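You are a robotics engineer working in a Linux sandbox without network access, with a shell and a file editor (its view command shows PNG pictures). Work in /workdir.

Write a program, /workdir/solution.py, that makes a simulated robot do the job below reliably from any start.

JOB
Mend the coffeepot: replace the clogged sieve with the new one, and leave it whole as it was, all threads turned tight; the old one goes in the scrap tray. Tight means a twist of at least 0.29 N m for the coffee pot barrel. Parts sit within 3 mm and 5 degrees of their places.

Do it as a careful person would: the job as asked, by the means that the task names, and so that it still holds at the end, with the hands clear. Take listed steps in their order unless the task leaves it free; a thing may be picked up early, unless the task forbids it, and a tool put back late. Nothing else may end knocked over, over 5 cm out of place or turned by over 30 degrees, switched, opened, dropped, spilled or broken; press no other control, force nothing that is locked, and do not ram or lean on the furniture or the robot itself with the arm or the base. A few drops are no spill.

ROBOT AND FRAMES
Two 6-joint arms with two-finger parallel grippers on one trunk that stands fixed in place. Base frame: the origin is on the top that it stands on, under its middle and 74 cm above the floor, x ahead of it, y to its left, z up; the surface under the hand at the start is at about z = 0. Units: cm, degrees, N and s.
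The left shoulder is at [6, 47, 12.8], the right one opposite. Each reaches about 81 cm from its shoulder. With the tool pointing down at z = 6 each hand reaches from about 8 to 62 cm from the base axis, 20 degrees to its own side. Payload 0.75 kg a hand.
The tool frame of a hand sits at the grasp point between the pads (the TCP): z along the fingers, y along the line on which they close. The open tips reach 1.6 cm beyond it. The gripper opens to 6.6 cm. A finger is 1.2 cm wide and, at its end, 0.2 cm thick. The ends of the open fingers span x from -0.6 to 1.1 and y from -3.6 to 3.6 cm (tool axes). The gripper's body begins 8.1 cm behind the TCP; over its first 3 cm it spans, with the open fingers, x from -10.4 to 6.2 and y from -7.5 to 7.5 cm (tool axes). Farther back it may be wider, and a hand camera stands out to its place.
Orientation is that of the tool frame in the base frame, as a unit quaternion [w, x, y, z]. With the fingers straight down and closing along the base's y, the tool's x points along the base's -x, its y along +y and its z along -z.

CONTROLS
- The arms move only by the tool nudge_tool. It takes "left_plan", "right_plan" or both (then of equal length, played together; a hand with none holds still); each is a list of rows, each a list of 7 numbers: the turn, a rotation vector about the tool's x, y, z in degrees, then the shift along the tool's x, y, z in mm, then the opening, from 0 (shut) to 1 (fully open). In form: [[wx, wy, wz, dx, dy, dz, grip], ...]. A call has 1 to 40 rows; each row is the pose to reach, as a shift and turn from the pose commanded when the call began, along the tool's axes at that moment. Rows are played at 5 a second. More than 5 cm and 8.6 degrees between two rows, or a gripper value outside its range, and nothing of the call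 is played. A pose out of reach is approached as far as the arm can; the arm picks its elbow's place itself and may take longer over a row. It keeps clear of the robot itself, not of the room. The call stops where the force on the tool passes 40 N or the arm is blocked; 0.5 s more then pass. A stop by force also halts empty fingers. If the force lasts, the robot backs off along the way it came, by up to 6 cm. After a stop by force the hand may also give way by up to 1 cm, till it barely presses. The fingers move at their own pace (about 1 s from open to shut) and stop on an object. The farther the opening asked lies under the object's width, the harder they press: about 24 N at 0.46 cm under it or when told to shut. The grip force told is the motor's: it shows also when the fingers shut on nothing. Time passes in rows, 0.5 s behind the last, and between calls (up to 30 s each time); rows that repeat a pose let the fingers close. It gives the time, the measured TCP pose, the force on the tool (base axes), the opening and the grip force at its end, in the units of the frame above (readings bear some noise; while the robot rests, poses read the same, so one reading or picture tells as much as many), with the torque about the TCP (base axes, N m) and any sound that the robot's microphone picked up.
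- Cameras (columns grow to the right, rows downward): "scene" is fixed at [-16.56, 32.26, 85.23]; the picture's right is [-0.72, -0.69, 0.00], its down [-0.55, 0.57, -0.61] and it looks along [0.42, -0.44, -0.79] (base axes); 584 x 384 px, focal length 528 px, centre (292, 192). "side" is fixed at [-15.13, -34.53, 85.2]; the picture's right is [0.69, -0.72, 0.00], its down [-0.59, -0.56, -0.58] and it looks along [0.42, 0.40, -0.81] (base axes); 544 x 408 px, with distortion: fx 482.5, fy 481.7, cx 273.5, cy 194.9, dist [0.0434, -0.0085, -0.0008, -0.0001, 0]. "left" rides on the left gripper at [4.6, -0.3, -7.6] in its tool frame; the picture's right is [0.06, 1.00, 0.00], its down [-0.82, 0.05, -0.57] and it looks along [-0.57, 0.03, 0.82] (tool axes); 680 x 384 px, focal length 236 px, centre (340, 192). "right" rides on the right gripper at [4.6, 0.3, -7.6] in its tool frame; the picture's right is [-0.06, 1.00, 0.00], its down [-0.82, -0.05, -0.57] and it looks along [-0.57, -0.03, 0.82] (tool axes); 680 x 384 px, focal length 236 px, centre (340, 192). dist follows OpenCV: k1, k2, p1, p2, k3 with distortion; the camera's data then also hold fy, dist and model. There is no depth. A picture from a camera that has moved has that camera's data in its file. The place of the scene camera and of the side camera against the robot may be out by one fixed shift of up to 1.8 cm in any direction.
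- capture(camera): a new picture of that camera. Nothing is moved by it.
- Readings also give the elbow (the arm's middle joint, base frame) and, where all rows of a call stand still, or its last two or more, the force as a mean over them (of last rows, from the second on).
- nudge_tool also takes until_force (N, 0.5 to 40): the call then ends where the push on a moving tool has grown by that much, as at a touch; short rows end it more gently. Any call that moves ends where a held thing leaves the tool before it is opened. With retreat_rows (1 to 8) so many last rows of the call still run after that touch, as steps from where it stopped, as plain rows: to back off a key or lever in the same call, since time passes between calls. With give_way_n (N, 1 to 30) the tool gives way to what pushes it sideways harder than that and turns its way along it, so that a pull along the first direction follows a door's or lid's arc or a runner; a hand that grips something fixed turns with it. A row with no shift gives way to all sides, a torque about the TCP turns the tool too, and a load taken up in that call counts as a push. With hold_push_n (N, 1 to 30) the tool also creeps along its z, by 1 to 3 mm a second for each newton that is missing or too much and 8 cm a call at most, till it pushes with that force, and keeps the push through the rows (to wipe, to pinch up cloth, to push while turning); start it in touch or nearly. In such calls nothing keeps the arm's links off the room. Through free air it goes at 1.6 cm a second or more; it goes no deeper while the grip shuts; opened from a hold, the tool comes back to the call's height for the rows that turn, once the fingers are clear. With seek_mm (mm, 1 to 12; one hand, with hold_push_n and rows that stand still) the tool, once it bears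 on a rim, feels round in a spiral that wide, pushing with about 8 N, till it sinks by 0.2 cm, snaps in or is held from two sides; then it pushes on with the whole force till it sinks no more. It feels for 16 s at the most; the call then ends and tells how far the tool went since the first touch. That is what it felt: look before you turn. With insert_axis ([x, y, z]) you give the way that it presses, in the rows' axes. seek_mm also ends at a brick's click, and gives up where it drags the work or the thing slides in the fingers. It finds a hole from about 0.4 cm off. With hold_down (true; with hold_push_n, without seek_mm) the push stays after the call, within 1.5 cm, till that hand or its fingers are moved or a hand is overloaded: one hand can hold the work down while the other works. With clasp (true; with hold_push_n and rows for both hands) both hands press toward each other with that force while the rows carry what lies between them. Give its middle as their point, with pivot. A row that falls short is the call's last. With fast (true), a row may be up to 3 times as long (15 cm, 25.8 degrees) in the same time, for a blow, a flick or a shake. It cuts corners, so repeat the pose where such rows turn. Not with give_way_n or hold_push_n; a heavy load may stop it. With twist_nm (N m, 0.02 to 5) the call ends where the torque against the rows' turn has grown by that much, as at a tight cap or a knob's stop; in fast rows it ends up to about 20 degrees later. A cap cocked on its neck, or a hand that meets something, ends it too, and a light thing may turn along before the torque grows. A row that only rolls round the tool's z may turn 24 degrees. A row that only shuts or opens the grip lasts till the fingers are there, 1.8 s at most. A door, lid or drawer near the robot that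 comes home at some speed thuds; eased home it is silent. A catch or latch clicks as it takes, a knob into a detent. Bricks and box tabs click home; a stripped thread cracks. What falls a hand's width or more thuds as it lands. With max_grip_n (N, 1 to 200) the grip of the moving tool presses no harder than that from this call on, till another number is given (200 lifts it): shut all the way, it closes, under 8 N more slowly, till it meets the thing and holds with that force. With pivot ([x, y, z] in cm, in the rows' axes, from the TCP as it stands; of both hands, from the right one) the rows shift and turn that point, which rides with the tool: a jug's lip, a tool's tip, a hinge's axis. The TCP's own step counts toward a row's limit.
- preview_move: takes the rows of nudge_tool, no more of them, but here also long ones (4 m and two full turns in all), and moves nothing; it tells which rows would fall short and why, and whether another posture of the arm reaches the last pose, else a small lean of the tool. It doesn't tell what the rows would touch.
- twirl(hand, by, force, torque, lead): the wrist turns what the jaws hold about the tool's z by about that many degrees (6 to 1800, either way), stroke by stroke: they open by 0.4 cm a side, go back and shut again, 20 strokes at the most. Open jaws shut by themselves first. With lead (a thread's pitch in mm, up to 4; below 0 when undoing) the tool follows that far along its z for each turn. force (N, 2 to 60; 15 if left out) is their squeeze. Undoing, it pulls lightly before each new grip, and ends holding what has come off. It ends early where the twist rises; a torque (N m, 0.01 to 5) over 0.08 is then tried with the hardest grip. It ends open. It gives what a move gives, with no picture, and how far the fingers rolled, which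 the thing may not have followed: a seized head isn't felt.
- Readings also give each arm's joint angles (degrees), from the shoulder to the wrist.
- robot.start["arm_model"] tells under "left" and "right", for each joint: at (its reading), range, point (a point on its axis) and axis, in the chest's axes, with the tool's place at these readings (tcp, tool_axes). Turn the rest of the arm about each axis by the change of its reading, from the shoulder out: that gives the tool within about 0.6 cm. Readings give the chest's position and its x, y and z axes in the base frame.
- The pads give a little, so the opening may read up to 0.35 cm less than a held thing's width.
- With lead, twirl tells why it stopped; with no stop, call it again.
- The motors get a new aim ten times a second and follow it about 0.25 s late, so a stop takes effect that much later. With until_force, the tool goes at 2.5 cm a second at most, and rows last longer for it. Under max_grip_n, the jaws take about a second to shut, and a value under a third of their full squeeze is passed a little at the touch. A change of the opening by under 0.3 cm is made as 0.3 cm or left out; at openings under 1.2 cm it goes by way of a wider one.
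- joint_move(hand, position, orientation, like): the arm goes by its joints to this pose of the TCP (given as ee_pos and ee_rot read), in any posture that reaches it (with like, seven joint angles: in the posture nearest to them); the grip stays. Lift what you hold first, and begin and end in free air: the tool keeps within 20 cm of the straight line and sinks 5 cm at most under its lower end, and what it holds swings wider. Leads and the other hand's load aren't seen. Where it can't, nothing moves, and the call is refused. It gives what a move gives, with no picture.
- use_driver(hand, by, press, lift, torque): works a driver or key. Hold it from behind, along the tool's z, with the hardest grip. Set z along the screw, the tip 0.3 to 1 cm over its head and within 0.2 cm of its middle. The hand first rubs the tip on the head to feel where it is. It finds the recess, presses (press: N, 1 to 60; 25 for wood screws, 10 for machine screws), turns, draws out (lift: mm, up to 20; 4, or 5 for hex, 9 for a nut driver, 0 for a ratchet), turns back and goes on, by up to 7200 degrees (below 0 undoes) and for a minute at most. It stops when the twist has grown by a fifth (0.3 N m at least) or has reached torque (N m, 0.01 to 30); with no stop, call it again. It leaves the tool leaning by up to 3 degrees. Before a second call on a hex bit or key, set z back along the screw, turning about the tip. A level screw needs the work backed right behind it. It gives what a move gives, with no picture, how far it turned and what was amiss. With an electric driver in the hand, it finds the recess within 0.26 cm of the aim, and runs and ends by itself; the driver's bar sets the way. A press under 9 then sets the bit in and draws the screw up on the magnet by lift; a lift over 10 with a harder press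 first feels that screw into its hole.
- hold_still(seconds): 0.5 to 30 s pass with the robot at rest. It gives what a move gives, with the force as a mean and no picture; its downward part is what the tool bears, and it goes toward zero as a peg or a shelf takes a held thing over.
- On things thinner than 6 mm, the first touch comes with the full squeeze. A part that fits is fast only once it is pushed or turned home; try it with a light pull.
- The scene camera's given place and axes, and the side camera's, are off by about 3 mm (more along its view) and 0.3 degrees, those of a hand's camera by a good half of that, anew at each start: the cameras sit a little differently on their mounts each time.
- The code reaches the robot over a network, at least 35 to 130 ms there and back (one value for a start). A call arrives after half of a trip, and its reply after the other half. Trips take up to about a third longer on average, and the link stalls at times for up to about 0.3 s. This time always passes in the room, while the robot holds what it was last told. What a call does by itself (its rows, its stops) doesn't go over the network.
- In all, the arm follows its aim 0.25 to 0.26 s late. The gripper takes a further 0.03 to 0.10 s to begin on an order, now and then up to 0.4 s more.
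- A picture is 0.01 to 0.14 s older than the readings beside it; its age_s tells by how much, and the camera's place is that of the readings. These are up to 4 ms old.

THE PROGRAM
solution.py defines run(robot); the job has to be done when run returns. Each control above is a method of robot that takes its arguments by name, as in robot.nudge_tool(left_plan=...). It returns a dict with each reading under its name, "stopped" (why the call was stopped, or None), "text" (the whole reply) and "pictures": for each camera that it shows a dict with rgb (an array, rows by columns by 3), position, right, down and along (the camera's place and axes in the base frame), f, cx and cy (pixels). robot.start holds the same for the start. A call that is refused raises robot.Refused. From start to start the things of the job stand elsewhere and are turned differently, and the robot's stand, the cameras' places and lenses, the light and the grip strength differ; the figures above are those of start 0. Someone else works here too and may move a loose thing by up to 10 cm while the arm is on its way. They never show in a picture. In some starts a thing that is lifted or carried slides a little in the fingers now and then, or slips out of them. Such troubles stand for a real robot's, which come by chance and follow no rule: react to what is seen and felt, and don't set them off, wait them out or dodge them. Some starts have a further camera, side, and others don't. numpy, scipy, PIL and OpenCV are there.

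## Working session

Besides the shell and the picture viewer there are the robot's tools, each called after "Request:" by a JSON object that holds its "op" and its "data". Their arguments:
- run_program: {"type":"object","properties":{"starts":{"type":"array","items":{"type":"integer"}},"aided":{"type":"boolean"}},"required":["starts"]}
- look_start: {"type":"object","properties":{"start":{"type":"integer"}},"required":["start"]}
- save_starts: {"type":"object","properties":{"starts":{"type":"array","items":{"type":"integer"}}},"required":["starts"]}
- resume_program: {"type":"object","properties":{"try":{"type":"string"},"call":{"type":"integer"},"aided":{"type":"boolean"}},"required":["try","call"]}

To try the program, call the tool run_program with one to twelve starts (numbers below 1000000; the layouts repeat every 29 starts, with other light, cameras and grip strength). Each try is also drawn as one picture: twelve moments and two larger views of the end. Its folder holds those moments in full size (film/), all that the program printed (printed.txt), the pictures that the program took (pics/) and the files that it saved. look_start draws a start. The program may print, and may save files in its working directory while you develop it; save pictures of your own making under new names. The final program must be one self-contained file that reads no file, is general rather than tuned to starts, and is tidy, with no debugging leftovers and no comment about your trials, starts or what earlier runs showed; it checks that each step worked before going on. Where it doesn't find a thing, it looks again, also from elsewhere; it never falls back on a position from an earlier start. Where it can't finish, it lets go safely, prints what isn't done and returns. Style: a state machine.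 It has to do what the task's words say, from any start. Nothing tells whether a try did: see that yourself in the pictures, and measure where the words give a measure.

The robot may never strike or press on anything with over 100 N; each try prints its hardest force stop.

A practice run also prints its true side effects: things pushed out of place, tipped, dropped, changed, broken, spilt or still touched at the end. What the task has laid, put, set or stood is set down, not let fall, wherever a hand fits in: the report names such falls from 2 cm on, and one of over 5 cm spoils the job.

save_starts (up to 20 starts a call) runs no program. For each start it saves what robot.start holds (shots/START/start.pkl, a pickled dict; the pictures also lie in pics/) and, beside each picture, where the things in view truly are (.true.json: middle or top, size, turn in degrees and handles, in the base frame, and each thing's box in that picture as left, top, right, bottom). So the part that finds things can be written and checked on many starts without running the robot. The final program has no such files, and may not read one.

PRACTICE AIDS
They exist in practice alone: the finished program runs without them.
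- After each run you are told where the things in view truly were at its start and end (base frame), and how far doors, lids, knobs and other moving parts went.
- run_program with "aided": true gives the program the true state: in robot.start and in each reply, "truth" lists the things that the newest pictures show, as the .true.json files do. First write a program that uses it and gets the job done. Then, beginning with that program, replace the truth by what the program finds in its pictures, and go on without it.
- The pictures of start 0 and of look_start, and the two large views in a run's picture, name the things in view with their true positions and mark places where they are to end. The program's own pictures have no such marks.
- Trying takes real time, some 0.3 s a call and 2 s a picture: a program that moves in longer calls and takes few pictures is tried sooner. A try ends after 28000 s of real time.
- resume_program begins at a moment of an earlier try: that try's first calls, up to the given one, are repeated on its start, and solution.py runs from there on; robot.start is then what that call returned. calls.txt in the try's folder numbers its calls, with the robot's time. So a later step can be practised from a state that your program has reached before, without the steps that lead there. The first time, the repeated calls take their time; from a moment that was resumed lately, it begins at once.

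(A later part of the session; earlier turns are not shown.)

```bash
cd /workdir && sed -n 421,810p src/40_job*
```

```text
        """Puts a held part down on its perch with the hand from the side."""
        arm, spot = part.arm, part.perch[0]
        self.straighten(arm, spot)
        part.check_held()
        arm.sweep(flat(p) + UP * CRUISE, R)
        part.check_held()
        arm.go(p + UP * CLEARANCE, R)
        self.lower(part, p, R, spot[2])
        self.straighten(arm, spot)

    def retrieve(self, part):
        """Finds a part if it is lost, and stands it up if it has fallen over."""
        if part.place is Place.LOST:
            self.find(part)
        if part.place is Place.FALLEN:
            seen, part.perch = part.last_seen, self.find_perch(part)
            self.lift_fallen(part, [seen] + [Sighting(seen.at(part.height), -seen.axis)] * (part is self.barrel))
        if part.place is Place.ACROSS:
            self.lower_sideways(part, *part.upright_at(*part.perch))

    def turn_over(self, part):
        """Lays the held barrel on its side and takes it again to stand it on its other end."""
        self.set_down(part)
        spot, swerve = part.perch = self.find_perch(part)
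        self.pick_up(part)
        yaw = part.arm.outward(spot) + swerve
        self.lower_sideways(part, spot + UP * 4.8 - heading(yaw) * 0.7, tool_axes(yaw, SIDEWAYS))
        part.place = Place.FALLEN
        self.lift_fallen(part, [Sighting(spot + UP * part.fallen.level - heading(yaw) * part.height / 2, heading(yaw))])

    def measure_held(self, part, view):
        """Sees how a part sits in the fingers, where it may have slid or tipped, and masks it out."""
        part.check_held()
        arm = part.arm
        guesses = [part.held().leaning(arm.R[:, 1] * tip, part.grip, arm.R[:, 2] * slide)
                   for slide in (0, 1.2) for tip in (0, -12, 12)]
        seen = locate_among(view, part.shape, guesses, reach=0.7, sigma_z=0.4, sigma_tilt=3)
        if seen:
            part.in_hand = Sighting((seen.foot - arm.p) @ arm.R, seen.axis @ arm.R)
        view.hide_part(part.shape, part.held().foot, part.held().axis)

    def lift_out(self, part):
        arm, part.place = part.arm, Place.HAND
        start, R, rise = arm.p, arm.R, part.clear + CLEARANCE - part.held().foot[2]
        for share in np.linspace(0, 1, 2 + int(rise / 2.5))[1:] if rise > 0.3 else ():
            arm.go(start + UP * rise * share, R, 0.6)
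            part.check_held()

    def let_go(self, part, place):
        arm = part.arm
        arm.ease()
        part.check_held()
        part.place, part.last_seen = place, part.held()
        arm.grip(part.opening)
        arm.go(arm.p - arm.R[:, 2] * (3.5 + part.height - part.grip), step=0.8)

    def lower(self, part, p, R, level):
        """Lets a held part down till it bears, and lets go."""
        part.arm.go(p + UP * 1.2, R, 0.6)
        part.arm.descend(p - UP * 1.2, R)
        self.let_go(part, Place.LOOSE)
        part.last_seen = Sighting(flat(part.last_seen.foot) + UP * level, UP)

    def set_down(self, part):
        arm = part.arm
        p, R = part.upright_at(part.spot)
        self.travel(arm, p + UP * CLEARANCE, R, max(arm.p[2], 12.5 + part.grip))
        view = arm.look()
        self.measure_held(part, view)
        if part is self.old and not Ground(view, part.spot, 1.2).is_in_tray(part.spot):
            part.spot = None
            raise Trouble("the scrap tray is no longer where it was")
        self.lower(part, *part.upright_at(part.spot), part.spot[2])

    def stands_at_spot(self, part):
        """Looks whether a loose part stands where it is meant to."""
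        if gap(part.last_seen.foot, part.spot) > 2.5:
            return False
        view = part.arm.look() if gap(part.arm.p, part.spot) < 2 else self.regard(part.arm, part.spot, 11)
        seen = locate(view, part.shape, part.last_seen.foot, reach=1.5, sigma_z=0.4, sigma_tilt=4)
        part.place, part.last_seen = (Place.LOOSE, seen) if seen else (Place.LOST, part.last_seen)
        return seen is not None

    def sight_past(self, part):
        """Finds the pot's mouth from both sides of it, past a held part."""
        arm, lines = part.arm, []
        for side in (6, -6):
            p, R = part.upright_at(self.pot + UP * (part.clear + 3))
            self.travel(arm, p + R[:, 1] * side, R, p[2])
            view = arm.look()
            self.measure_held(part, view)
            seen = self.sight_pot(view, 2.0)
            if seen is None:
                self.search_pot(arm)
                raise Trouble("the pot is no longer where it was")
            lines.append((view.origin, seen.at(part.rim)))
        return crossing(lines)

    def insert(self, part):
        """Lowers a held part on the pot's axis down to its seat."""
        arm = part.arm
        p, R = part.upright_at(self.sight_past(part) - UP * part.rim)
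        arm.go(p + UP * (part.clear + 2.2), R, 1.0)
        arm.settle(p + UP * (part.rim + 0.5), R, 0.06, 0.15)
        for height, stride in ((max(part.rim - 0.6, part.seat), 0.35), (part.seat + 1, 1.0), (part.seat - 0.4, 0.35)):
            arm.descend(p + UP * height, R, stride)
            part.check_held()
        if arm.p[2] - p[2] > part.seat + 0.45:
            self.lift_out(part)
            raise Trouble(f"the {part.name} does not go in")

    # -------- handling the pot

    def carry_pot(self, spot, handle):
        """Takes the whole pot by its barrel and puts it down at a spot, the handle toward `handle`."""
        arm, change = self.left, wrap(handle - self.handle)
        self.rest(self.right)
        self.approach_pot(arm, 14, 11, -change / 2, 40)
        yaw = arm.outward(self.pot) - change / 2
        first, last = tool_axes(yaw, 45), tool_axes(yaw + change, 45)
        if arm.opening < OPEN:
            arm.grip(OPEN)
        arm.settle(self.pot + UP * 12.4 - first[:, 2] * 6, first, 0.2, 0.3)
        seen = self.sight_pot(arm.look(), 1.0)
        if seen is None:
            raise Trouble("the pot is no longer where it was")
        p = seen.at(12.2) - first[:, 0] * PAD
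        arm.settle(p - first[:, 2] * 3.5, first, 0.15, 0.3)
        arm.go(p, first, 0.6)
        arm.grip(0.0)
        if abs(arm.width - self.barrel.width) > 0.45:
            raise Trouble("the fingers did not get the pot")
        in_hand, turned = (self.pot - arm.p) @ arm.R, self.handle - bearing(arm.R[:, 2])
        goal = spot + turn([0, 0, change]) @ (arm.p - self.pot)
        self.landmark += 1
        try:
            arm.go(arm.p + UP * 1.5, first, 0.5)
            arm.go(goal + UP * 1.3, last, 0.8)
            arm.descend(goal - UP * 0.3, last, 0.5)
        finally:
            self.pot, self.handle = flat(arm.p + arm.R @ in_hand), wrap(bearing(arm.R[:, 2]) + turned)
        arm.ease()
        arm.grip(OPEN)
        arm.go(arm.p - arm.R[:, 2] * 9, step=1.0)

    def bring_pot(self, within=4.5):
        """Carries the pot to the work spot if it is elsewhere and its barrel can bear it."""
        askew = wrap(self.handle - WORK_HANDLE)
        astray = gap(self.pot, WORK_SPOT) > within or abs(askew) > 8 + 4 * within
        if astray and self.barrel.place is Place.POT and self.engaged > THREAD / 2:
            self.carry_pot(WORK_SPOT, WORK_HANDLE + np.clip(askew, -10, 10))

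    def hold_handle(self):
        arm = self.right
        swerve = wrap(self.handle + 180 - arm.outward(self.pot))
        _, view = self.approach_pot(arm, 6, 19, np.clip(swerve, -45, 45), 30, heading(self.handle) * 6)
        scores = handle_scores(view, self.pot) * (np.abs(wrap(HANDLE_YAWS - self.handle)) < 30)
        if scores.max() < 0.2:
            self.find_handle()
            raise Trouble("the handle is not where it was")
        self.handle = HANDLE_YAWS[scores.argmax()]
        if abs(wrap(self.handle - WORK_HANDLE)) > 45:
            raise Trouble("the handle is out of the right hand's reach")
        R = tool_axes(self.handle + 180, 58)
        p = self.pot + heading(self.handle) * 7.1 + UP * 6.3
        self.at_handle = True
        arm.sweep(p - R[:, 2] * 7, R)
        arm.grip(3.6)
        arm.settle(p - R[:, 2] * 4, R, 0.25, 0.3)
        seen = locate(arm.look(), Handle(self.handle), self.pot, reach=1.2, sigma_z=0.2, sigma_tilt=0.01)
        if seen:
            arm.settle(p + seen.foot - self.pot, R, 0.12)
            arm.grip(0.0)
        if not 0.8 < arm.width < 1.6:
            raise Trouble("the fingers did not get the handle")

    def release_handle(self):
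        arm, self.at_handle = self.right, False
        arm.grip(3.6)
        if gap(arm.p, self.pot) < 12:
            arm.go(arm.p - arm.R[:, 2] * 7, step=1.0)
        arm.sweep(*self.resting_pose(arm))

    # -------- the thread

    def grasp_thread(self):
        """One hand on the handle, one on the barrel. Returns the TCP's place for no turns engaged."""
        self.hold_handle()
        self.grasp_in_pot(self.barrel)
        return self.barrel.held().at(self.barrel.grip) + UP * (self.barrel.seat - self.seat_of(self.barrel))

    def turn_barrel(self, by, pace, **options):
        """Screws the barrel in by so many degrees, or out. Tells of a stop."""
        arm, before = self.left, self.left.q[5]
        try:
            return arm.roll(before - by, -PITCH * by / 360, pace, **options)
        finally:
            self.engaged += before - arm.q[5]

    def regrip_barrel(self, angle, top):
        arm, sunk = self.left, self.barrel.seat - self.seat_of(self.barrel)
        arm.ease()
        arm.grip(OPEN)
        arm.roll(angle)
        arm.settle(top - UP * sunk, swing(arm.R[:, 2], -UP) @ arm.R, 0.15, 0.25)
        arm.grip(0.0)
        if abs(arm.width - self.barrel.width) > 0.3:
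            raise Trouble("the fingers did not get the barrel again")

    def unscrew(self, top):
        """Turns the held barrel out with a light pull, till it rises and the jug stays down."""
        arm = self.left
        for _ in range(7):
            self.turn_barrel(-min(STROKE - arm.q[5], self.engaged + 90), 8)
            if self.engaged < -40:
                before = arm.p
                arm.go(top + UP * 2.3, step=0.5)
                feet = grid(self.pot + UP, [0.6, 0.6, 2.0], [0.06, 0.06, 0.4])
                if feet[rate(arm.look(), JUG, feet, UP, 0.6, 64).argmax()][2] < 1.0:
                    self.engaged = 0.0
                    return self.lift_out(self.barrel)
                arm.go(before, step=0.4)
                self.engaged = 100.0
            self.regrip_barrel(-STROKE, top)
        raise Trouble("the barrel does not come off")

    def turn_up_to(self, twist):
        """Turns on in small steps till the twist comes up that far. Returns the highest twist met."""
        arm, twists = self.left, []
        while len(twists) < 14 and arm.q[5] > -172:
            arm.steer([arm.aim - [0, 0, 0, 0, 0, 1.5]] * 4)
            twists.append(arm.twist)
            if arm.twist > twist or len(twists) > 6 and arm.twist < 0.2:
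                break
        return max(twists, default=0.0)

    def screw_in(self, top):
        """Turns the held barrel in till it binds, or well past the thread's end. Returns the highest twist met."""
        def limit():
            return TIGHT if self.engaged > THREAD - 200 else BINDING

        arm, highest = self.left, 0.0
        while highest < 0.85 * limit() and self.engaged < THREAD + 400:
            if arm.q[5] < 15 - STROKE:
                self.regrip_barrel(STROKE, top)
            room, brisk = arm.q[5] + STROKE, THREAD - 70 - self.engaged
            by, pace = (min(room, brisk), 8) if brisk > 10 else (min(room, 78), 2)
            if self.turn_barrel(by, pace, twist_nm=0.15) or arm.twist > 0.2:
                highest = max(highest, self.turn_up_to(limit()))
        return highest

    # -------- the states

    def survey(self):
        scores = self.get_bearings(self.right)
        self.find_tray()
        self.find_handle(scores + self.get_bearings(self.left))
        self.home = (self.pot, self.handle)

    def take_off(self, part):
        self.retrieve(part)
        if part.place is Place.POT:
            self.bring_pot()
        if part.spot is None:
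            part.spot = self.find_tray() if part is self.old else next(self.free_spots(part))
        if part.place is Place.LOOSE:
            if self.stands_at_spot(part):
                return
            self.pick_up(part)
        if part.place is Place.POT and part is self.barrel:
            self.unscrew(self.grasp_thread())
        elif part.place is Place.POT:
            self.grasp_in_pot(part)
            self.lift_out(part)
        self.set_down(part)
        if not self.stands_at_spot(part):
            raise Trouble(f"the {part.name} does not stand where it was put")

    def put_in(self, part):
        self.retrieve(part)
        if part.place is Place.LOOSE:
            self.bring_pot()
            self.pick_up(part)
        if part.place is Place.HAND:
            self.insert(part)
            self.let_go(part, Place.POT)
        if not self.is_seated(part):
            raise Trouble(f"the {part.name} does not sit straight")

    def tighten(self):
        """Screws the barrel tight. If it binds too early, takes it off to set it on anew;
        if it never binds, it is upside down."""
        if self.barrel.place is not Place.POT:
            return State.BARREL_ON
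        top = self.grasp_thread()
        twist = self.screw_in(top)
        if twist > 0.72 * TIGHT and self.engaged > THREAD - 200:
            self.engaged = THREAD
            self.let_go(self.barrel, Place.POT)
            return self.release_handle()
        self.engaged = min(self.engaged, THREAD)
        self.unscrew(top)
        if twist < 0.85 * BINDING:
            self.turn_over(self.barrel)
        return State.BARREL_ON

    def return_pot(self):
        if gap(self.pot, self.home[0]) > 1.5 or abs(wrap(self.handle - self.home[1])) > 12:
            self.carry_pot(*self.home)
        if not self.is_seated(self.lid):
            return State.LID_ON
        if gap(self.pot, self.home[0]) > 3:
            raise Trouble("the pot does not stand where it was put")
        self.rest(self.left)

    def recover(self):
        """Notes what has left the fingers, and takes empty hands clear of the work."""
        self.left.call("hold_still", seconds=1.0)
        loaded = [part.arm for part in self.parts if not part.has_slipped_out() and part.is_held()]
        for part in self.parts:
            if part.place is Place.FALLEN:
                part.place = Place.LOST
        for arm in (self.left, self.right):
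            if arm is self.right and self.at_handle:
                self.release_handle()
            elif arm not in loaded:
                arm.ease()
                if arm.opening < 1:
                    arm.grip(min(OPEN, arm.width + 1.5))
                arm.go(arm.p - arm.R[:, 2] * np.clip(CRUISE + 3 - arm.p[2], 0.5, 7), step=1.0)
                if lean(-arm.R[:, 2]) > SIDEWAYS - 10:
                    self.straighten(arm, arm.p)

    def stand_down(self):
        """Puts down whatever is held and takes both hands away."""
        self.recover()
        for part in self.parts:
            if part.place is Place.ACROSS:
                self.retrieve(part)
            if part.place is Place.HAND:
                if part.spot is None:
                    part.spot = next(self.free_spots(part))
                self.set_down(part)
        self.rest(self.left)
        self.rest(self.right)

    def step(self, state):
        """Carries out a state and returns the next one."""
        action, *arguments = {
            State.SURVEY: [self.survey],
            State.FETCH_POT: [self.bring_pot, 2.5],
            State.FIND_SIEVE: [self.search_table, self.new, np.array([27.0, 22.0, 0.0])],
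            State.LID_OFF: [self.take_off, self.lid],
            State.TAMPER_OUT: [self.take_off, self.tamper],
            State.BARREL_OFF: [self.take_off, self.barrel],
            State.SCRAP_SIEVE: [self.take_off, self.old],
            State.SIEVE_IN: [self.put_in, self.new],
            State.BARREL_ON: [self.put_in, self.barrel],
            State.TIGHTEN: [self.tighten],
            State.TAMPER_IN: [self.put_in, self.tamper],
            State.LID_ON: [self.put_in, self.lid],
            State.RETURN_POT: [self.return_pot],
        }[state]
        return action(*arguments) or ORDER[ORDER.index(state) + 1]


def run(robot):
    job, state, troubled = Job(robot), State.SURVEY, False
    tries = dict.fromkeys(State, 0)
    while state is not State.DONE and tries[state] < TRIES:
        tries[state] += 1
        try:
            if troubled:
                job.recover()
            state, troubled = job.step(state), False
        except (Trouble, robot.Refused) as trouble:
            print(f"While trying to {state.value}: {trouble}.")
            troubled = True
    if state is not State.DONE:
        try:
            job.stand_down()
        except (Trouble, robot.Refused) as trouble:
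            print(f"While trying to let go: {trouble}.")
        print("Not done:", "; ".join(rest.value for rest in ORDER[ORDER.index(state):-1]))
```

```bash
cd /workdir && ./ev 048_start39 | head -60; echo ------; ./ev 048_start40 | sed -n 1,80p | tail -30; cat ev; cat o
```

```text
;#SURVEY@0;survey []@0;search_pot ['right']@2;find_tray []@21;search_pot ['left']@27;find_handle ['']@48
#FETCH_POT@52;carry_pot [array([22.5,  2. ,  0. ]), np.float64(-118.0)]@52
#FIND_SIEVE@77;search_table ['new sieve', array([27., 22.,  0.])]@77
#LID_OFF@84;take_off ['lid']@84;!!!! LID_OFF@101 Trouble('the fingers did not get the lid');While trying to take the lid off: the fingers did not get the lid.;recover []@103
#LID_OFF@109;take_off ['lid']@109;set_down ['lid']@124;stands_at_spot ['lid']@136
#TAMPER_OUT@138;take_off ['tamper']@138;set_down ['tamper']@159;stands_at_spot ['tamper']@171
#BARREL_OFF@173;take_off ['barrel']@173;unscrew [array([22.33,  1.69, 14.12])]@211;set_down ['barrel']@231;stands_at_spot ['barrel']@246
#SCRAP_SIEVE@248;take_off ['clogged sieve']@248;find_tray []@248;!!!! SCRAP_SIEVE@294 Trouble('the right hand does not get to where it should');While trying to put the clogged sieve in the scrap tray: the right hand does not get to where it should.;recover []@296;While trying to put the clogged sieve in the scrap tray: row 1 steps farther than a row can; nothing moved.;recover []@300
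#SCRAP_SIEVE@307;take_off ['clogged sieve']@307;set_down ['clogged sieve']@321;stands_at_spot ['clogged sieve']@334
#SIEVE_IN@336;put_in ['new sieve']@336;pick_up ['new sieve']@336;insert ['new sieve']@353;is_seated ['new sieve']@377
#BARREL_ON@380;put_in ['barrel']@380;pick_up ['barrel']@380;insert ['barrel']@400;is_seated ['barrel']@423
#TIGHTEN@426;tighten []@426;turn_up_to [0.5]@473
#TAMPER_IN@485;put_in ['tamper']@485;pick_up ['tamper']@485;insert ['tamper']@504;is_seated ['tamper']@536
#LID_ON@539;put_in ['lid']@539;pick_up ['lid']@539;insert ['lid']@554;is_seated ['lid']@574
#RETURN_POT@577;return_pot []@577;carry_pot [array([32.81,  1.01,  0.  ]), np.float64(-132.0)]@577;is_seated ['lid']@601;TROUBLES ['LID_OFF@101: the fingers did not get the lid', 'SCRAP_SIEVE@294: the right hand does not get to where it should'];
------
;#SURVEY@0;survey []@0;search_pot ['right']@2;find_tray []@21;search_pot ['left']@27;find_handle ['']@47
#FETCH_POT@51;carry_pot [array([22.5,  2. ,  0. ]), np.float64(-118.0)]@51
#FIND_SIEVE@75;search_table ['new sieve', array([27., 22.,  0.])]@75
#LID_OFF@82;take_off ['lid']@82;set_down ['lid']@100;stands_at_spot ['lid']@112
#TAMPER_OUT@114;take_off ['tamper']@114;set_down ['tamper']@144;stands_at_spot ['tamper']@156
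#BARREL_OFF@158;take_off ['barrel']@158;unscrew [array([22.19,  1.68, 14.09])]@199;set_down ['barrel']@220;stands_at_spot ['barrel']@234
#SCRAP_SIEVE@236;take_off ['clogged sieve']@236;find_tray []@236;set_down ['clogged sieve']@260;stands_at_spot ['clogged sieve']@273
#SIEVE_IN@275;put_in ['new sieve']@275;pick_up ['new sieve']@275;insert ['new sieve']@291;is_seated ['new sieve']@309
#BARREL_ON@312;put_in ['barrel']@312;pick_up ['barrel']@312;insert ['barrel']@332;is_seated ['barrel']@346
#TIGHTEN@349;tighten []@349;turn_up_to [0.5]@389
#TAMPER_IN@399;put_in ['tamper']@399;pick_up ['tamper']@399;!!!! TAMPER_IN@409 Trouble('the tamper is no longer where it was');While trying to put the tamper in: the tamper is no longer where it was.;recover []@411
#TAMPER_IN@416;put_in ['tamper']@416;pick_up ['tamper']@416;!!!! TAMPER_IN@419 Trouble('the tamper is no longer where it was');While trying to put the tamper in: the tamper is no longer where it was.;recover []@421
#TAMPER_IN@426;put_in ['tamper']@426;find ['tamper']@426;search_table ['tamper', array([26.93, 34.39,  0.32])]@426;pick_up ['tamper']@432;insert ['tamper']@446;is_seated ['tamper']@475
#LID_ON@478;put_in ['lid']@478;pick_up ['lid']@478;insert ['lid']@493;is_seated ['lid']@511
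#RETURN_POT@514;return_pot []@514;carry_pot [array([29.56, -1.68,  0.  ]), np.float64(-120.0)]@514;is_seated ['lid']@542;TROUBLES ['TAMPER_IN@409: the tamper is no longer where it was', 'TAMPER_IN@419: the tamper is no longer where it was'];
#!/bin/bash
# ev RUN: the events of a run
grep -E "^(####|!!!! [A-Z]|== |LAID|While|Not|TROUB)" runs/$1/out.txt | grep -v "measure_held\|sight_past\|release_handle\|hold_handle" | cut -c1-${W:-130} | sed 's/ engaged [-0-9]*//; s/^== //; s/ call /@/; s/^#### STATE /\n#/' | tr '\n' ';' | sed 's/;;/\n/g'; echo
#!/bin/bash
# o run [sed script] [things to drop]
S="${2:-}"; for t in $3; do S="$S; s/ $t\[[^]]*\] y[-0-9]* t[0-9]*//"; done
grep -v '^\(left_\|right_\|chest\|time_s\)' $(ls /workdir/runs/$1/out.txt 2>/dev/null || ls /workdir/runs/$1*/out.txt) | sed "$S" | cut -c1-${W:-250}
```

```bash
cd /workdir; cat mk; ls runs | tail -15; ls runs/048_start39 | head
```

```text
#!/bin/bash
# mk [dev files]: builds solution.py from src/ plus the given dev files
cd /workdir; cat src/*.py > solution.py; for f in "$@"; do cat dev/$f.py >> solution.py; done; python3 -m py_compile solution.py
045_start33
046_start33
047_start33
048_start27
048_start35
048_start36
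048_start37
048_start38
048_start39
048_start40
048_start41
048_start42
048_start43
048_start44
048_start45
calls.txt
film
film.png
log.pkl
out.txt
pics
printed.txt
solution.py
states.pkl
truth.pkl
```

```bash
cd /workdir && W=200 ./o 048_start39 '1,/STATE LID_OFF/d;/set_down/,$d' 'new tam old jug bar' | head -70
```

```text
== take_off ['lid'] call 84 engaged 720
85 l go<pass_over 112s [20.42 26.43 29.73] z [ 0.3 -0.1] q -1 103 1 F [-3.3  5.9 -7. ] Tz 0.0 w 6.59 0.0   
86 l go<pass_over 114s [26.02 24.75 30.14] z [-0.1  0. ] q -1 104 1 F [-5.2  4.9 -7.6] Tz 0.01 w 6.59 0.1   
88 PIC l lid[22.8,1.9,16.5] y-118 t0
89 l go<pass_over 118s [22.87  2.15 26.14] z [0.5 0.2] q -1 110 1 F [-5.8 14.5 -8.9] Tz 0.03 w 6.59 0.0   
91 PIC l lid[22.8,1.9,16.5] y-118 t0
    fit WHOLE_POT [22.61  1.67 -0.06] ax [-0.4 -0.1] top [22.51  1.65 16.14] sc 0.55 d [-0.23 -0.5  -0.06] 3.0
    dq [ 0.02 -0.32  0.53  1.07 -0.39 -0.95] -> [22.52  1.66 -0.04] [-0.3 -0. ]
92 l grip<close_on 120s [22.73  2.08 26.17] z [0.3 0.2] q -1 110 1 F [-3.7 12.8 -5.9] Tz 0.02 w 4.41 0.1   
93 l go<settle 122s [22.51  1.23 21.56] z [-0.1  0.5] q -1 100 1 F [  6.4 -17.2   6.3] Tz 0.01 w 4.41 0.0   
95 PIC l lid[22.8,1.9,16.5] y-118 t0
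    fit WHOLE_POT [22.52  1.61 -0.05] ax [-0.2  0.2] top [22.47  1.66 16.15] sc 0.56 d [ 0.03  0.01 -0.05] 1.0
96 l trim<descend 124s [22.56  1.45 20.56] z [-0.3  0.4] q -1 98 1 F [  5.9 -16.7   4.6] Tz 0.0 w 4.41 0.1   
97 l trim<descend 126s [22.64  1.28 19.62] z [-0.  -0.4] q -1 95 1 F [  5.8 -16.7   3.9] Tz -0.01 w 4.41 0.1   
98 l trim<descend 127s [22.53  1.3  19.18] z [-0.1 -0.3] q -1 94 1 F [  6.  -15.    3.8] Tz -0.05 w 4.41 0.1   
99 l trim<settle 127s [22.54  1.26 18.87] z [-0.1 -0.3] q -1 94 1 F [  6.2 -15.9   5.4] Tz -0.02 w 4.41 0.0   
100 l ease<close_on 128s [22.48  1.24 18.7 ] z [-0.2 -0.4] q -1 93 1 F [ 2.4 -4.7 -1.2] Tz 0.0 w 4.41 0.0   
101 l grip<close_on 129s [22.46  1.34 18.73] z [-0.1 -0.1] q -1 93 1 F [ 3.  -8.7  1.2] Tz 0.01 w 3.74 26.1   
!!!! LID_OFF call 101 Trouble('the fingers did not get the lid')
!!!! truth lid[22.7,1.9,16.6] y-114 t1
!!!! truth lid[22.7,1.9,16.6] y-114 t1
While trying to take the lid off: the fingers did not get the lid.
== recover [] call 103 engaged 720
105 l ease<recover 132s [22.45  1.33 18.76] z [-0.1 -0.2] q -1 93 1 F [ 3.2 -8.8  0.7] Tz 0.0 w 3.74 26.0   
106 l grip<recover 133s [22.48  1.35 18.75] z [-0.  -0.2] q -1 93 1 F [ 0.3 -0.7  0.3] Tz -0.03 w 5.26 0.2   
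107 l go<recover 135s [22.43  1.42 25.98] z [ 0.1 -0.5] q -1 109 1 F [ -6.9  16.3 -10. ] Tz 0.02 w 5.26 0.1   
108 r ease<recover 136s [ 19.77 -27.6   26.21] z [0.3 0.6] q 2 95 -3 F [-0.2 -1.8 -2.5] Tz 0.04 w 6.59 0.1   
109 r go<recover 137s [ 19.78 -27.58  26.48] z [-0.1  0.1] q 2 96 -3 F [-2.6 -6.2 -7.4] Tz 0.01 w 6.59 0.1   
#### STATE LID_OFF call 109
== take_off ['lid'] call 109 engaged 720
110 l go<pass_over 138s [22.42  1.63 26.44] z [-0.2  0.1] q -1 112 1 F [-7.  17.8 -8.8] Tz -0.04 w 5.26 0.0   
112 PIC l lid[22.7,1.9,16.5] y-114 t0
    fit WHOLE_POT [22.46  1.63 -0.02] ax [-0.3 -0.1] top [22.37  1.6  16.18] sc 0.55 d [-0.1  -0.06 -0.02] 3.0
    dq [ 0.02 -0.33  0.53  1.15 -0.37 -1.11] -> [22.4   1.62 -0.02] [-0.3 -0.1]
113 l grip<close_on 140s [22.42  1.65 26.48] z [-0.3  0.3] q -1 112 1 F [-6.8 16.  -9.7] Tz -0.01 w 4.37 0.0   
114 l go<settle 142s [22.45  1.3  21.43] z [-0.   0.3] q -1 100 1 F [  6.1 -17.    5.6] Tz 0.0 w 4.37 0.1   
116 PIC l lid[22.7,1.9,16.5] y-114 t0
    fit WHOLE_POT [22.42  1.73 -0.07] ax [-0.2 -0.2] top [22.35  1.68 16.13] sc 0.55 d [ 0.03  0.08 -0.07] 1.0
117 l trim<descend 144s [22.46  1.32 20.23] z [-0.   0.2] q -1 97 1 F [  7.  -18.    4.6] Tz 0.01 w 4.37 0.1   
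118 l trim<descend 145s [22.5   1.38 19.3 ] z [-0.   0.2] q -1 95 1 F [  5.4 -17.    4.8] Tz 0.05 w 4.37 0.1   
119 l trim<descend 146s [22.51  1.42 19.02] z [ 0.2 -0.2] q -1 94 1 F [  6.6 -16.3   4.2] Tz -0.02 w 4.37 0.0   
120 l ease<close_on 147s [22.52  1.42 19.02] z [ 0.2 -0.2] q -1 94 1 F [ 3.  -9.1  1.5] Tz 0.03 w 4.37 0.1   
121 l grip<close_on 148s [22.53  1.4  19.03] z [ 0.2 -0.4] q -1 93 1 F [  5.7 -16.1   5.3] Tz 0.0 w 1.87 25.9   
122 l go<lift_out 150s [22.52  1.34 21.27] z [ 0.2 -0.7] q -1 98 1 F [-5.8 14.9 -7. ] Tz 0.01 w 1.87 26.3   
123 l go<lift_out 151s [22.53  1.31 22.91] z [ 0.2 -0.5] q -1 102 1 F [-5.5 16.2 -7. ] Tz 0.0 w 1.87 25.6   
124 l go<lift_out 152s [22.52  1.43 24.91] z [ 0.2 -0.6] q -1 106 1 F [-7.  15.9 -8.7] Tz 0.02 w 1.87 26.3   
```

```bash
cd /workdir && W=200 ./o 048_start39 '1,/STATE SCRAP_SIEVE/d;/set_down/,$d' 'new tam lid bar' | head -90; sed -n 262,302p runs/048_start39/calls.txt | cut -c1-200
```

```text
== take_off ['clogged sieve'] call 248 engaged 0
== find_tray [] call 248 engaged 0
== release_handle [] call 248 engaged 0
249 r grip<release_handle 331s [19.5  -4.98  5.32] z [23.2 42.6] q 35 -29 -22 F [ 0.8 -0.4  2.7] Tz 0.05 w 3.59 0.1   
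250 r go<release_handle 333s [ 16.83 -10.24   9.24] z [23.  43.1] q 47 -26 -33 F [ 1.9  8.8 -4.8] Tz -0.05 w 3.59 0.0   
251 r sweep<release_handle 334s [14.81 -8.15 11.45] z [10.4 43.2] q 52 -2 -41 F [-3.4  0.6 -4.5] Tz -0.14 w 3.59 0.0   ["right hand out of reach, approached as far as the arm can: row 4 (row 4: the ar
252 l go<pass_over 336s [34.33 35.59 22.75] z [ 0.3 -0.1] q -1 89 1 F [ 1.5 -0.9 -5.6] Tz -0.01 w 6.59 0.1   
253 l go<pass_over 339s [19.85 27.11 25.99] z [ 0.5 -0.1] q -1 96 1 F [ 2.3 -0.4 -6.2] Tz -0.02 w 6.59 0.0   
254 r go<pass_over 339s [15.01 -8.13 11.8 ] z [10.3 43.4] q 56 -1 -44 F [-1.1  2.5 -1.6] Tz 0.11 w 3.59 0.1   ["right hand out of reach, approached as far as the arm can: row 1 (row 1: the arm can't t
255 r go<pass_over 340s [15.03 -8.11 11.84] z [10.3 43.4] q 56 -1 -45 F [-0.5  2.6 -1.5] Tz 0.1 w 3.59 0.1   ["right hand out of reach, approached as far as the arm can: row 1 (row 1: the arm can't ta
257 PIC r jug[22.5,1.6,4.8] y-116 t0 old[22.6,1.8,9.9] y-116 t0
258 r go<pass_over 350s [  6.45 -28.25  15.84] z [14.4 48.5] q 119 -81 -61 F [-6.1  2.1  3.7] Tz 0.14 w 3.59 0.0   ["right hand out of reach, approached as far as the arm can: row 40 (row 40: the arm 
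259 r go<pass_over 352s [  5.75 -25.28   7.49] z [ 0.  44.8] q 152 -5 -128 F [-3.8 -3.8  7.7] Tz -0.08 w 3.59 0.1   ['right hand out of reach, approached as far as the arm can: row 5 (row 5: joint 4 a
260 r go<pass_over 353s [  5.76 -25.36   7.33] z [-0.  44.7] q 154 -5 -130 F [-2.9 -3.8  7.4] Tz -0.12 w 3.59 0.0   ["right hand out of reach, approached as far as the arm can: row 1 (row 1: the arm w
262 PIC r jug[22.5,1.6,4.8] y-116 t0 old[22.6,1.8,9.9] y-116 t0
263 r go<pass_over 355s [  5.77 -25.41   7.27] z [ 0.  44.7] q 154 -5 -130 F [-3.2 -4.1  8.3] Tz -0.08 w 3.59 0.0   ['right hand out of reach, approached as far as the arm can: row 1 (row 1: joint 4 a
264 r roll<pass_over 356s [  5.86 -25.6    6.98] z [ 0. 44.] q 168 -5 -119 F [ 0.6  1.9 -3.9] Tz 0.07 w 3.59 0.0   ["right hand out of reach, approached as far as the arm can: row 3 (row 3: the arm wo
265 r go<pass_over 357s [  5.86 -25.6    6.98] z [ 0. 44.] q 168 -5 -119 F [ 1.3  2.1 -2.7] Tz 0.06 w 3.59 0.1   ["right hand out of reach, approached as far as the arm can: row 1 (row 1: the arm woul
266 r go<pass_over 358s [  5.86 -25.6    6.99] z [ 0. 44.] q 168 -5 -119 F [ 1.3  1.8 -3.5] Tz 0.02 w 3.59 0.2   ["right hand out of reach, approached as far as the arm can: row 1 (row 1: the arm woul
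267 r go<pass_over 359s [  5.7  -26.01   6.93] z [ 1.  42.9] q 146 -11 -93 F [ 3.9  4.1 -7. ] Tz 0.21 w 3.59 0.0   ["right hand out of reach, approached as far as the arm can: row 1 (row 1: the arm wo
268 r go<pass_over 360s [  5.7  -26.01   6.94] z [ 1.1 42.9] q 146 -11 -92 F [ 3.4  4.  -6.2] Tz 0.13 w 3.59 0.0   ["right hand out of reach, approached as far as the arm can: row 1 (row 1: the arm wo
269 r go<pass_over 362s [ -5.21 -24.38  17.18] z [-16.7  41.9] q 161 -28 -114 F [-2.6  3.6 -2.6] Tz 0.09 w 3.59 0.1   
270 r go<pass_over 366s [ -1.66 -36.98  11.4 ] z [ 6.6 26.1] q 154 -82 -12 F [ 5.1 -0.8 -3.1] Tz 0.16 w 3.59 0.0   ["right hand out of reach, approached as far as the arm can: row 18 (row 18: the arm 
272 PIC r jug[22.5,1.6,4.8] y-116 t0
273 r go<pass_over 369s [ -2.35 -37.09  12.2 ] z [ 5.2 26. ] q 154 -82 -12 F [ 4.4  2.6 -5.6] Tz 0.12 w 3.59 0.1   ['right hand out of reach, approached as far as the arm can: row 1 (row 1: joint 1 at
274 r go<pass_over 370s [  3.08 -37.68  14.57] z [17.3 24.6] q 154 -100 -21 F [-0.7  1.5 -6.7] Tz 0.05 w 3.59 0.2   ["right hand out of reach, approached as far as the arm can: row 4 (row 4: the arm w
275 r go<pass_over 371s [  3.06 -37.69  14.59] z [17.3 24.6] q 155 -100 -22 F [-1.  -0.5 -6.2] Tz 0.07 w 3.59 0.0   ['right hand out of reach, approached as far as the arm can: row 1 (row 1: joint 1 a
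277 PIC r jug[22.5,1.6,4.8] y-116 t0
   -> pot [22.37  1.71  0.  ] handle -118.0 tray [ 23.87 -23.27   0.  ]
278 r go<pass_over 374s [  1.49 -37.22  16.7 ] z [12.  25.9] q 153 -100 -25 F [-0.3 -4.  -4.7] Tz -0.15 w 3.59 0.0   ['right hand out of reach, approached as far as the arm can: row 2 (row 2: joint 1 
279 r go<pass_over 377s [  7.02 -15.99  17.78] z [ 3.2 38.4] q 175 -32 -136 F [-2.1 -8.8 -2.7] Tz -0.02 w 3.59 0.0   ['right hand out of reach, approached as far as the arm can: row 15 (row 15: joint 
280 r go<pass_over 380s [20.23 -4.16 15.12] z [15.  44.2] q 170 -3 -170 F [-2.5 -7.6  0.8] Tz -0.03 w 3.59 0.1   
282 PIC r jug[22.5,1.6,4.8] y-116 t0 old[22.6,1.8,9.9] y-116 t0
    fit JUG [23.03  2.39  0.11] ax [ 0.3 -0.5] top [23.09  2.31  9.61] sc 0.74 d [0.71 0.6  0.11] 3.0
    dq [-0.01  0.29  0.07 -1.72  0.9   1.81] -> [23.04  2.24  0.  ] [ 0.1 -0.2]
283 r grip<close_on 382s [20.3  -4.01 15.18] z [15.  44.5] q 172 -3 -172 F [-1.2 -4.5  0.1] Tz 0.07 w 3.0 0.0   
284 r go<settle 383s [20.46 -3.84 15.14] z [14.9 43.3] q 175 -6 -175 F [-1.9 -7.6 -2.1] Tz 0.0 w 3.0 0.0   ['right hand out of reach, approached as far as the arm can: row 1 (row 1: joint 4, 6 at its 
285 r trim<settle 384s [20.   -3.19 15.09] z [13.9 41.1] q 176 -12 -176 F [-3.7 -9.4 -2.4] Tz 0.02 w 3.0 0.1   ['right hand out of reach, approached as far as the arm can: row 2 (row 2: joint 4, 6 at 
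286 r trim<settle 385s [20.14 -2.82 15.05] z [13.8 38.6] q 175 -18 -175 F [-1.5 -9.8 -2.4] Tz 0.0 w 3.0 0.1   ['right hand out of reach, approached as far as the arm can: row 2 (row 2: joint 4, 6 at i
287 r trim<settle 386s [19.65 -2.35 15.13] z [13.3 38.5] q 175 -19 -175 F [-2.9 -8.  -1.3] Tz -0.01 w 3.0 0.1   ['right hand out of reach, approached as far as the arm can: row 2 (row 2: joint 4, 6 at
288 r trim<settle 387s [19.56 -2.22 15.19] z [13.2 38.7] q 175 -19 -175 F [-0.9 -6.1  0.2] Tz -0.04 w 3.0 0.1   ['right hand out of reach, approached as far as the arm can: row 1 (row 1: joint 4, 6 at
289 r trim<settle 388s [19.1  -1.39 15.6 ] z [12.8 39.5] q 175 -18 -175 F [ -3.5 -10.5  -0.1] Tz 0.02 w 3.0 0.1   ['right hand out of reach, approached as far as the arm can: row 3 (row 3: joint 4, 6 
290 r trim<settle 389s [18.84 -0.97 15.89] z [12.7 40.3] q 174 -17 -175 F [-1.2 -7.7 -0.1] Tz -0.07 w 3.0 0.1   ['right hand out of reach, approached as far as the arm can: row 2 (row 2: joint 4, 6 at
291 r trim<settle 390s [18.71 -0.45 16.12] z [12.3 41.4] q 176 -16 -176 F [-2.5 -8.1  0.7] Tz -0.04 w 3.0 0.1   ['right hand out of reach, approached as far as the arm can: row 2 (row 2: joint 4, 6 at
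292 r trim<settle 391s [18.75 -0.12 16.53] z [12.7 42.3] q 174 -14 -174 F [ 0.5 -2.7  1. ] Tz -0.05 w 3.0 0.1   ['right hand out of reach, approached as far as the arm can: row 2 (row 2: joint 4, 6 at
293 r trim<settle 394s [19.43  1.81 20.15] z [11.2 51.7] q 150 8 -173 F [ 1.3 10.4 -1.2] Tz -0.15 w 3.0 0.1   ['right hand out of reach, approached as far as the arm can: row 11 (row 11: joint 6 at it
294 r trim<settle 395s [19.53  1.82 20.9 ] z [11.  52.4] q 150 9 -175 F [ 1.6 10.6 -1.3] Tz -0.18 w 3.0 0.0   ['right hand out of reach, approached as far as the arm can: row 2 (row 2: joint 6 at its 
!!!! SCRAP_SIEVE call 294 Trouble('the right hand does not get to where it should')
!!!! truth jug[22.5,1.6,4.8] y-116 t0 old[22.6,1.8,9.9] y-116 t0
!!!! truth jug[22.5,1.6,4.8] y-116 t0 old[22.6,1.8,9.9] y-116 t0
While trying to put the clogged sieve in the scrap tray: the right hand does not get to where it should.
== recover [] call 296 engaged 0
298 l ease<recover 397s [19.69 27.13 26.64] z [ 0.9 -0.9] q -1 96 1 F [ 0.7 -2.7  0.4] Tz 0.04 w 6.59 0.0   
299 l go<recover 398s [19.76 27.16 26.74] z [ 0.6 -0.1] q -2 97 1 F [-2.9  5.5 -5.2] Tz -0.03 w 6.59 0.0   
While trying to put the clogged sieve in the scrap tray: row 1 steps farther than a row can; nothing moved.
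== recover [] call 300 engaged 0
302 l ease<recover 401s [19.84 27.19 26.8 ] z [0.9 0.4] q -2 98 1 F [-2.6  3.4 -3.5] Tz -0.04 w 6.59 0.1   
303 l go<recover 401s [19.78 27.18 27.19] z [0.9 0.3] q -2 98 1 F [-1.8  6.  -5.7] Tz 0.02 w 6.59 0.1   
304 r ease<recover 402s [19.53  1.72 20.94] z [11.  52.5] q 150 9 -175 F [ 0.8  7.2 -1.3] Tz -0.15 w 3.0 0.0   
305 r go<recover 404s [18.55 -3.28 23.76] z [11.3 52.9] q 137 8 -163 F [ 4.2 10.   0.3] Tz 0.19 w 3.0 0.0   
306 r go<straighten 405s [18.47 -3.22 22.67] z [10.9 52.8] q 140 9 -167 F [-1.3  1.   4.7] Tz -0.14 w 3.0 0.0   
307 r sweep<straighten 412s [18.45 -3.21 22.92] z [-0.3  0.1] q 2 97 -2 F [ -4.2 -12.6  -6.7] Tz -0.02 w 3.0 0.0   
#### STATE SCRAP_SIEVE call 307
== take_off ['clogged sieve'] call 307 engaged 0
308 r go<pass_over 413s [23.19  2.22 18.26] z [ 0.2 -0.3] q 1 99 -2 F [ -7.5 -17.4  -6.9] Tz -0.02 w 3.0 0.1   
310 PIC r jug[22.5,1.6,4.8] y-116 t0 old[22.6,1.8,9.9] y-116 t0
    fit JUG [22.29  1.37 -0.16] ax [ 3.2 -0.1] top [22.81  1.36  9.33] sc 0.54 d [-0.25 -0.84 -0.17] 3.0
    dq [-0.01  0.2   0.15 -1.77  0.9   1.9 ] -> [22.31  1.33 -0.12] [ 3.1 -0.1]
311 r go<settle 416s [22.91  1.7  14.11] z [-0.2 -0.4] q 2 89 -2 F [ 6.2 20.1  4. ] Tz -0.02 w 3.0 0.1   
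313 PIC r jug[22.5,1.6,4.8] y-116 t0 old[22.6,1.8,9.9] y-116 t0
    fit JUG [22.37  1.24 -0.12] ax [2.9 0.8] top [22.86  1.37  9.37] sc 0.51 d [ 0.03  0.05 -0.13] 1.0
314 r trim<descend 418s [22.85  1.59 13.08] z [-0.   0.1] q 2 86 -2 F [ 6.8 17.9  3.6] Tz -0.01 w 3.0 0.1   
315 r trim<descend 420s [22.91  1.72 12.24] z [0.2 0.7] q 2 84 -2 F [ 6.1 16.3  2.2] Tz -0.02 w 3.0 0.0   
316 r trim<descend 421s [22.89  1.71 11.44] z [0.3 0.9] q 2 82 -2 F [ 4.4 14.5  2.1] Tz -0.01 w 3.0 0.2   
317 r trim<descend 422s [22.96  1.59 10.43] z [0.6 0.9] q 1 80 -2 F [ 3.7  8.9 -1.4] Tz 0.04 w 3.0 0.1   
318 r ease<close_on 422s [22.95  1.55 10.45] z [0.6 0.9] q 1 80 -2 F [ 2.3  6.2 -1.3] Tz 0.05 w 3.0 0.0   
319 r grip<close_on 424s [22.95  1.56 10.49] z [0.6 0.9] q 1 80 -2 F [1.  2.9 0.4] Tz -0.01 w 1.05 25.5   
320 r go<lift_out 426s [22.93  1.52 12.82] z [0.6 0.8] q 1 84 -2 F [-0.3 -0.5 -7.6] Tz 0.02 w 1.05 25.9   
321 r go<lift_out 427s [22.97  1.59 15.62] z [0.6 1. ] q 1 89 -2 F [-1.2 -3.5 -6.6] Tz -0.02 w 1.05 25.9   
262 353.9 s capture
263 354.9 s nudge_tool
264 356.1 s nudge_tool
265 357.0 s nudge_tool
266 357.9 s nudge_tool
267 358.9 s nudge_tool
268 359.6 s nudge_tool
269 362.2 s nudge_tool
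270 366.5 s nudge_tool
271 367.6 s hold_still
272 367.6 s capture
273 368.7 s nudge_tool
274 370.2 s nudge_tool
275 371.1 s nudge_tool
276 372.2 s hold_still
277 372.2 s capture
278 373.5 s nudge_tool
279 377.2 s nudge_tool
280 379.8 s nudge_tool
281 380.8 s hold_still
282 380.9 s capture
283 382.2 s nudge_tool
284 383.1 s nudge_tool
285 384.0 s nudge_tool
286 385.0 s nudge_tool
287 386.0 s nudge_tool
288 386.8 s nudge_tool
289 388.0 s nudge_tool
290 388.9 s nudge_tool
291 389.9 s nudge_tool
292 390.9 s nudge_tool
293 393.7 s nudge_tool
294 394.7 s nudge_tool
295 394.7 s capture
296 394.8 s capture
297 396.4 s hold_still
298 397.1 s nudge_tool
299 398.0 s nudge_tool
300 399.7 s hold_still
301 400.6 s nudge_tool
302 401.4 s nudge_tool
```

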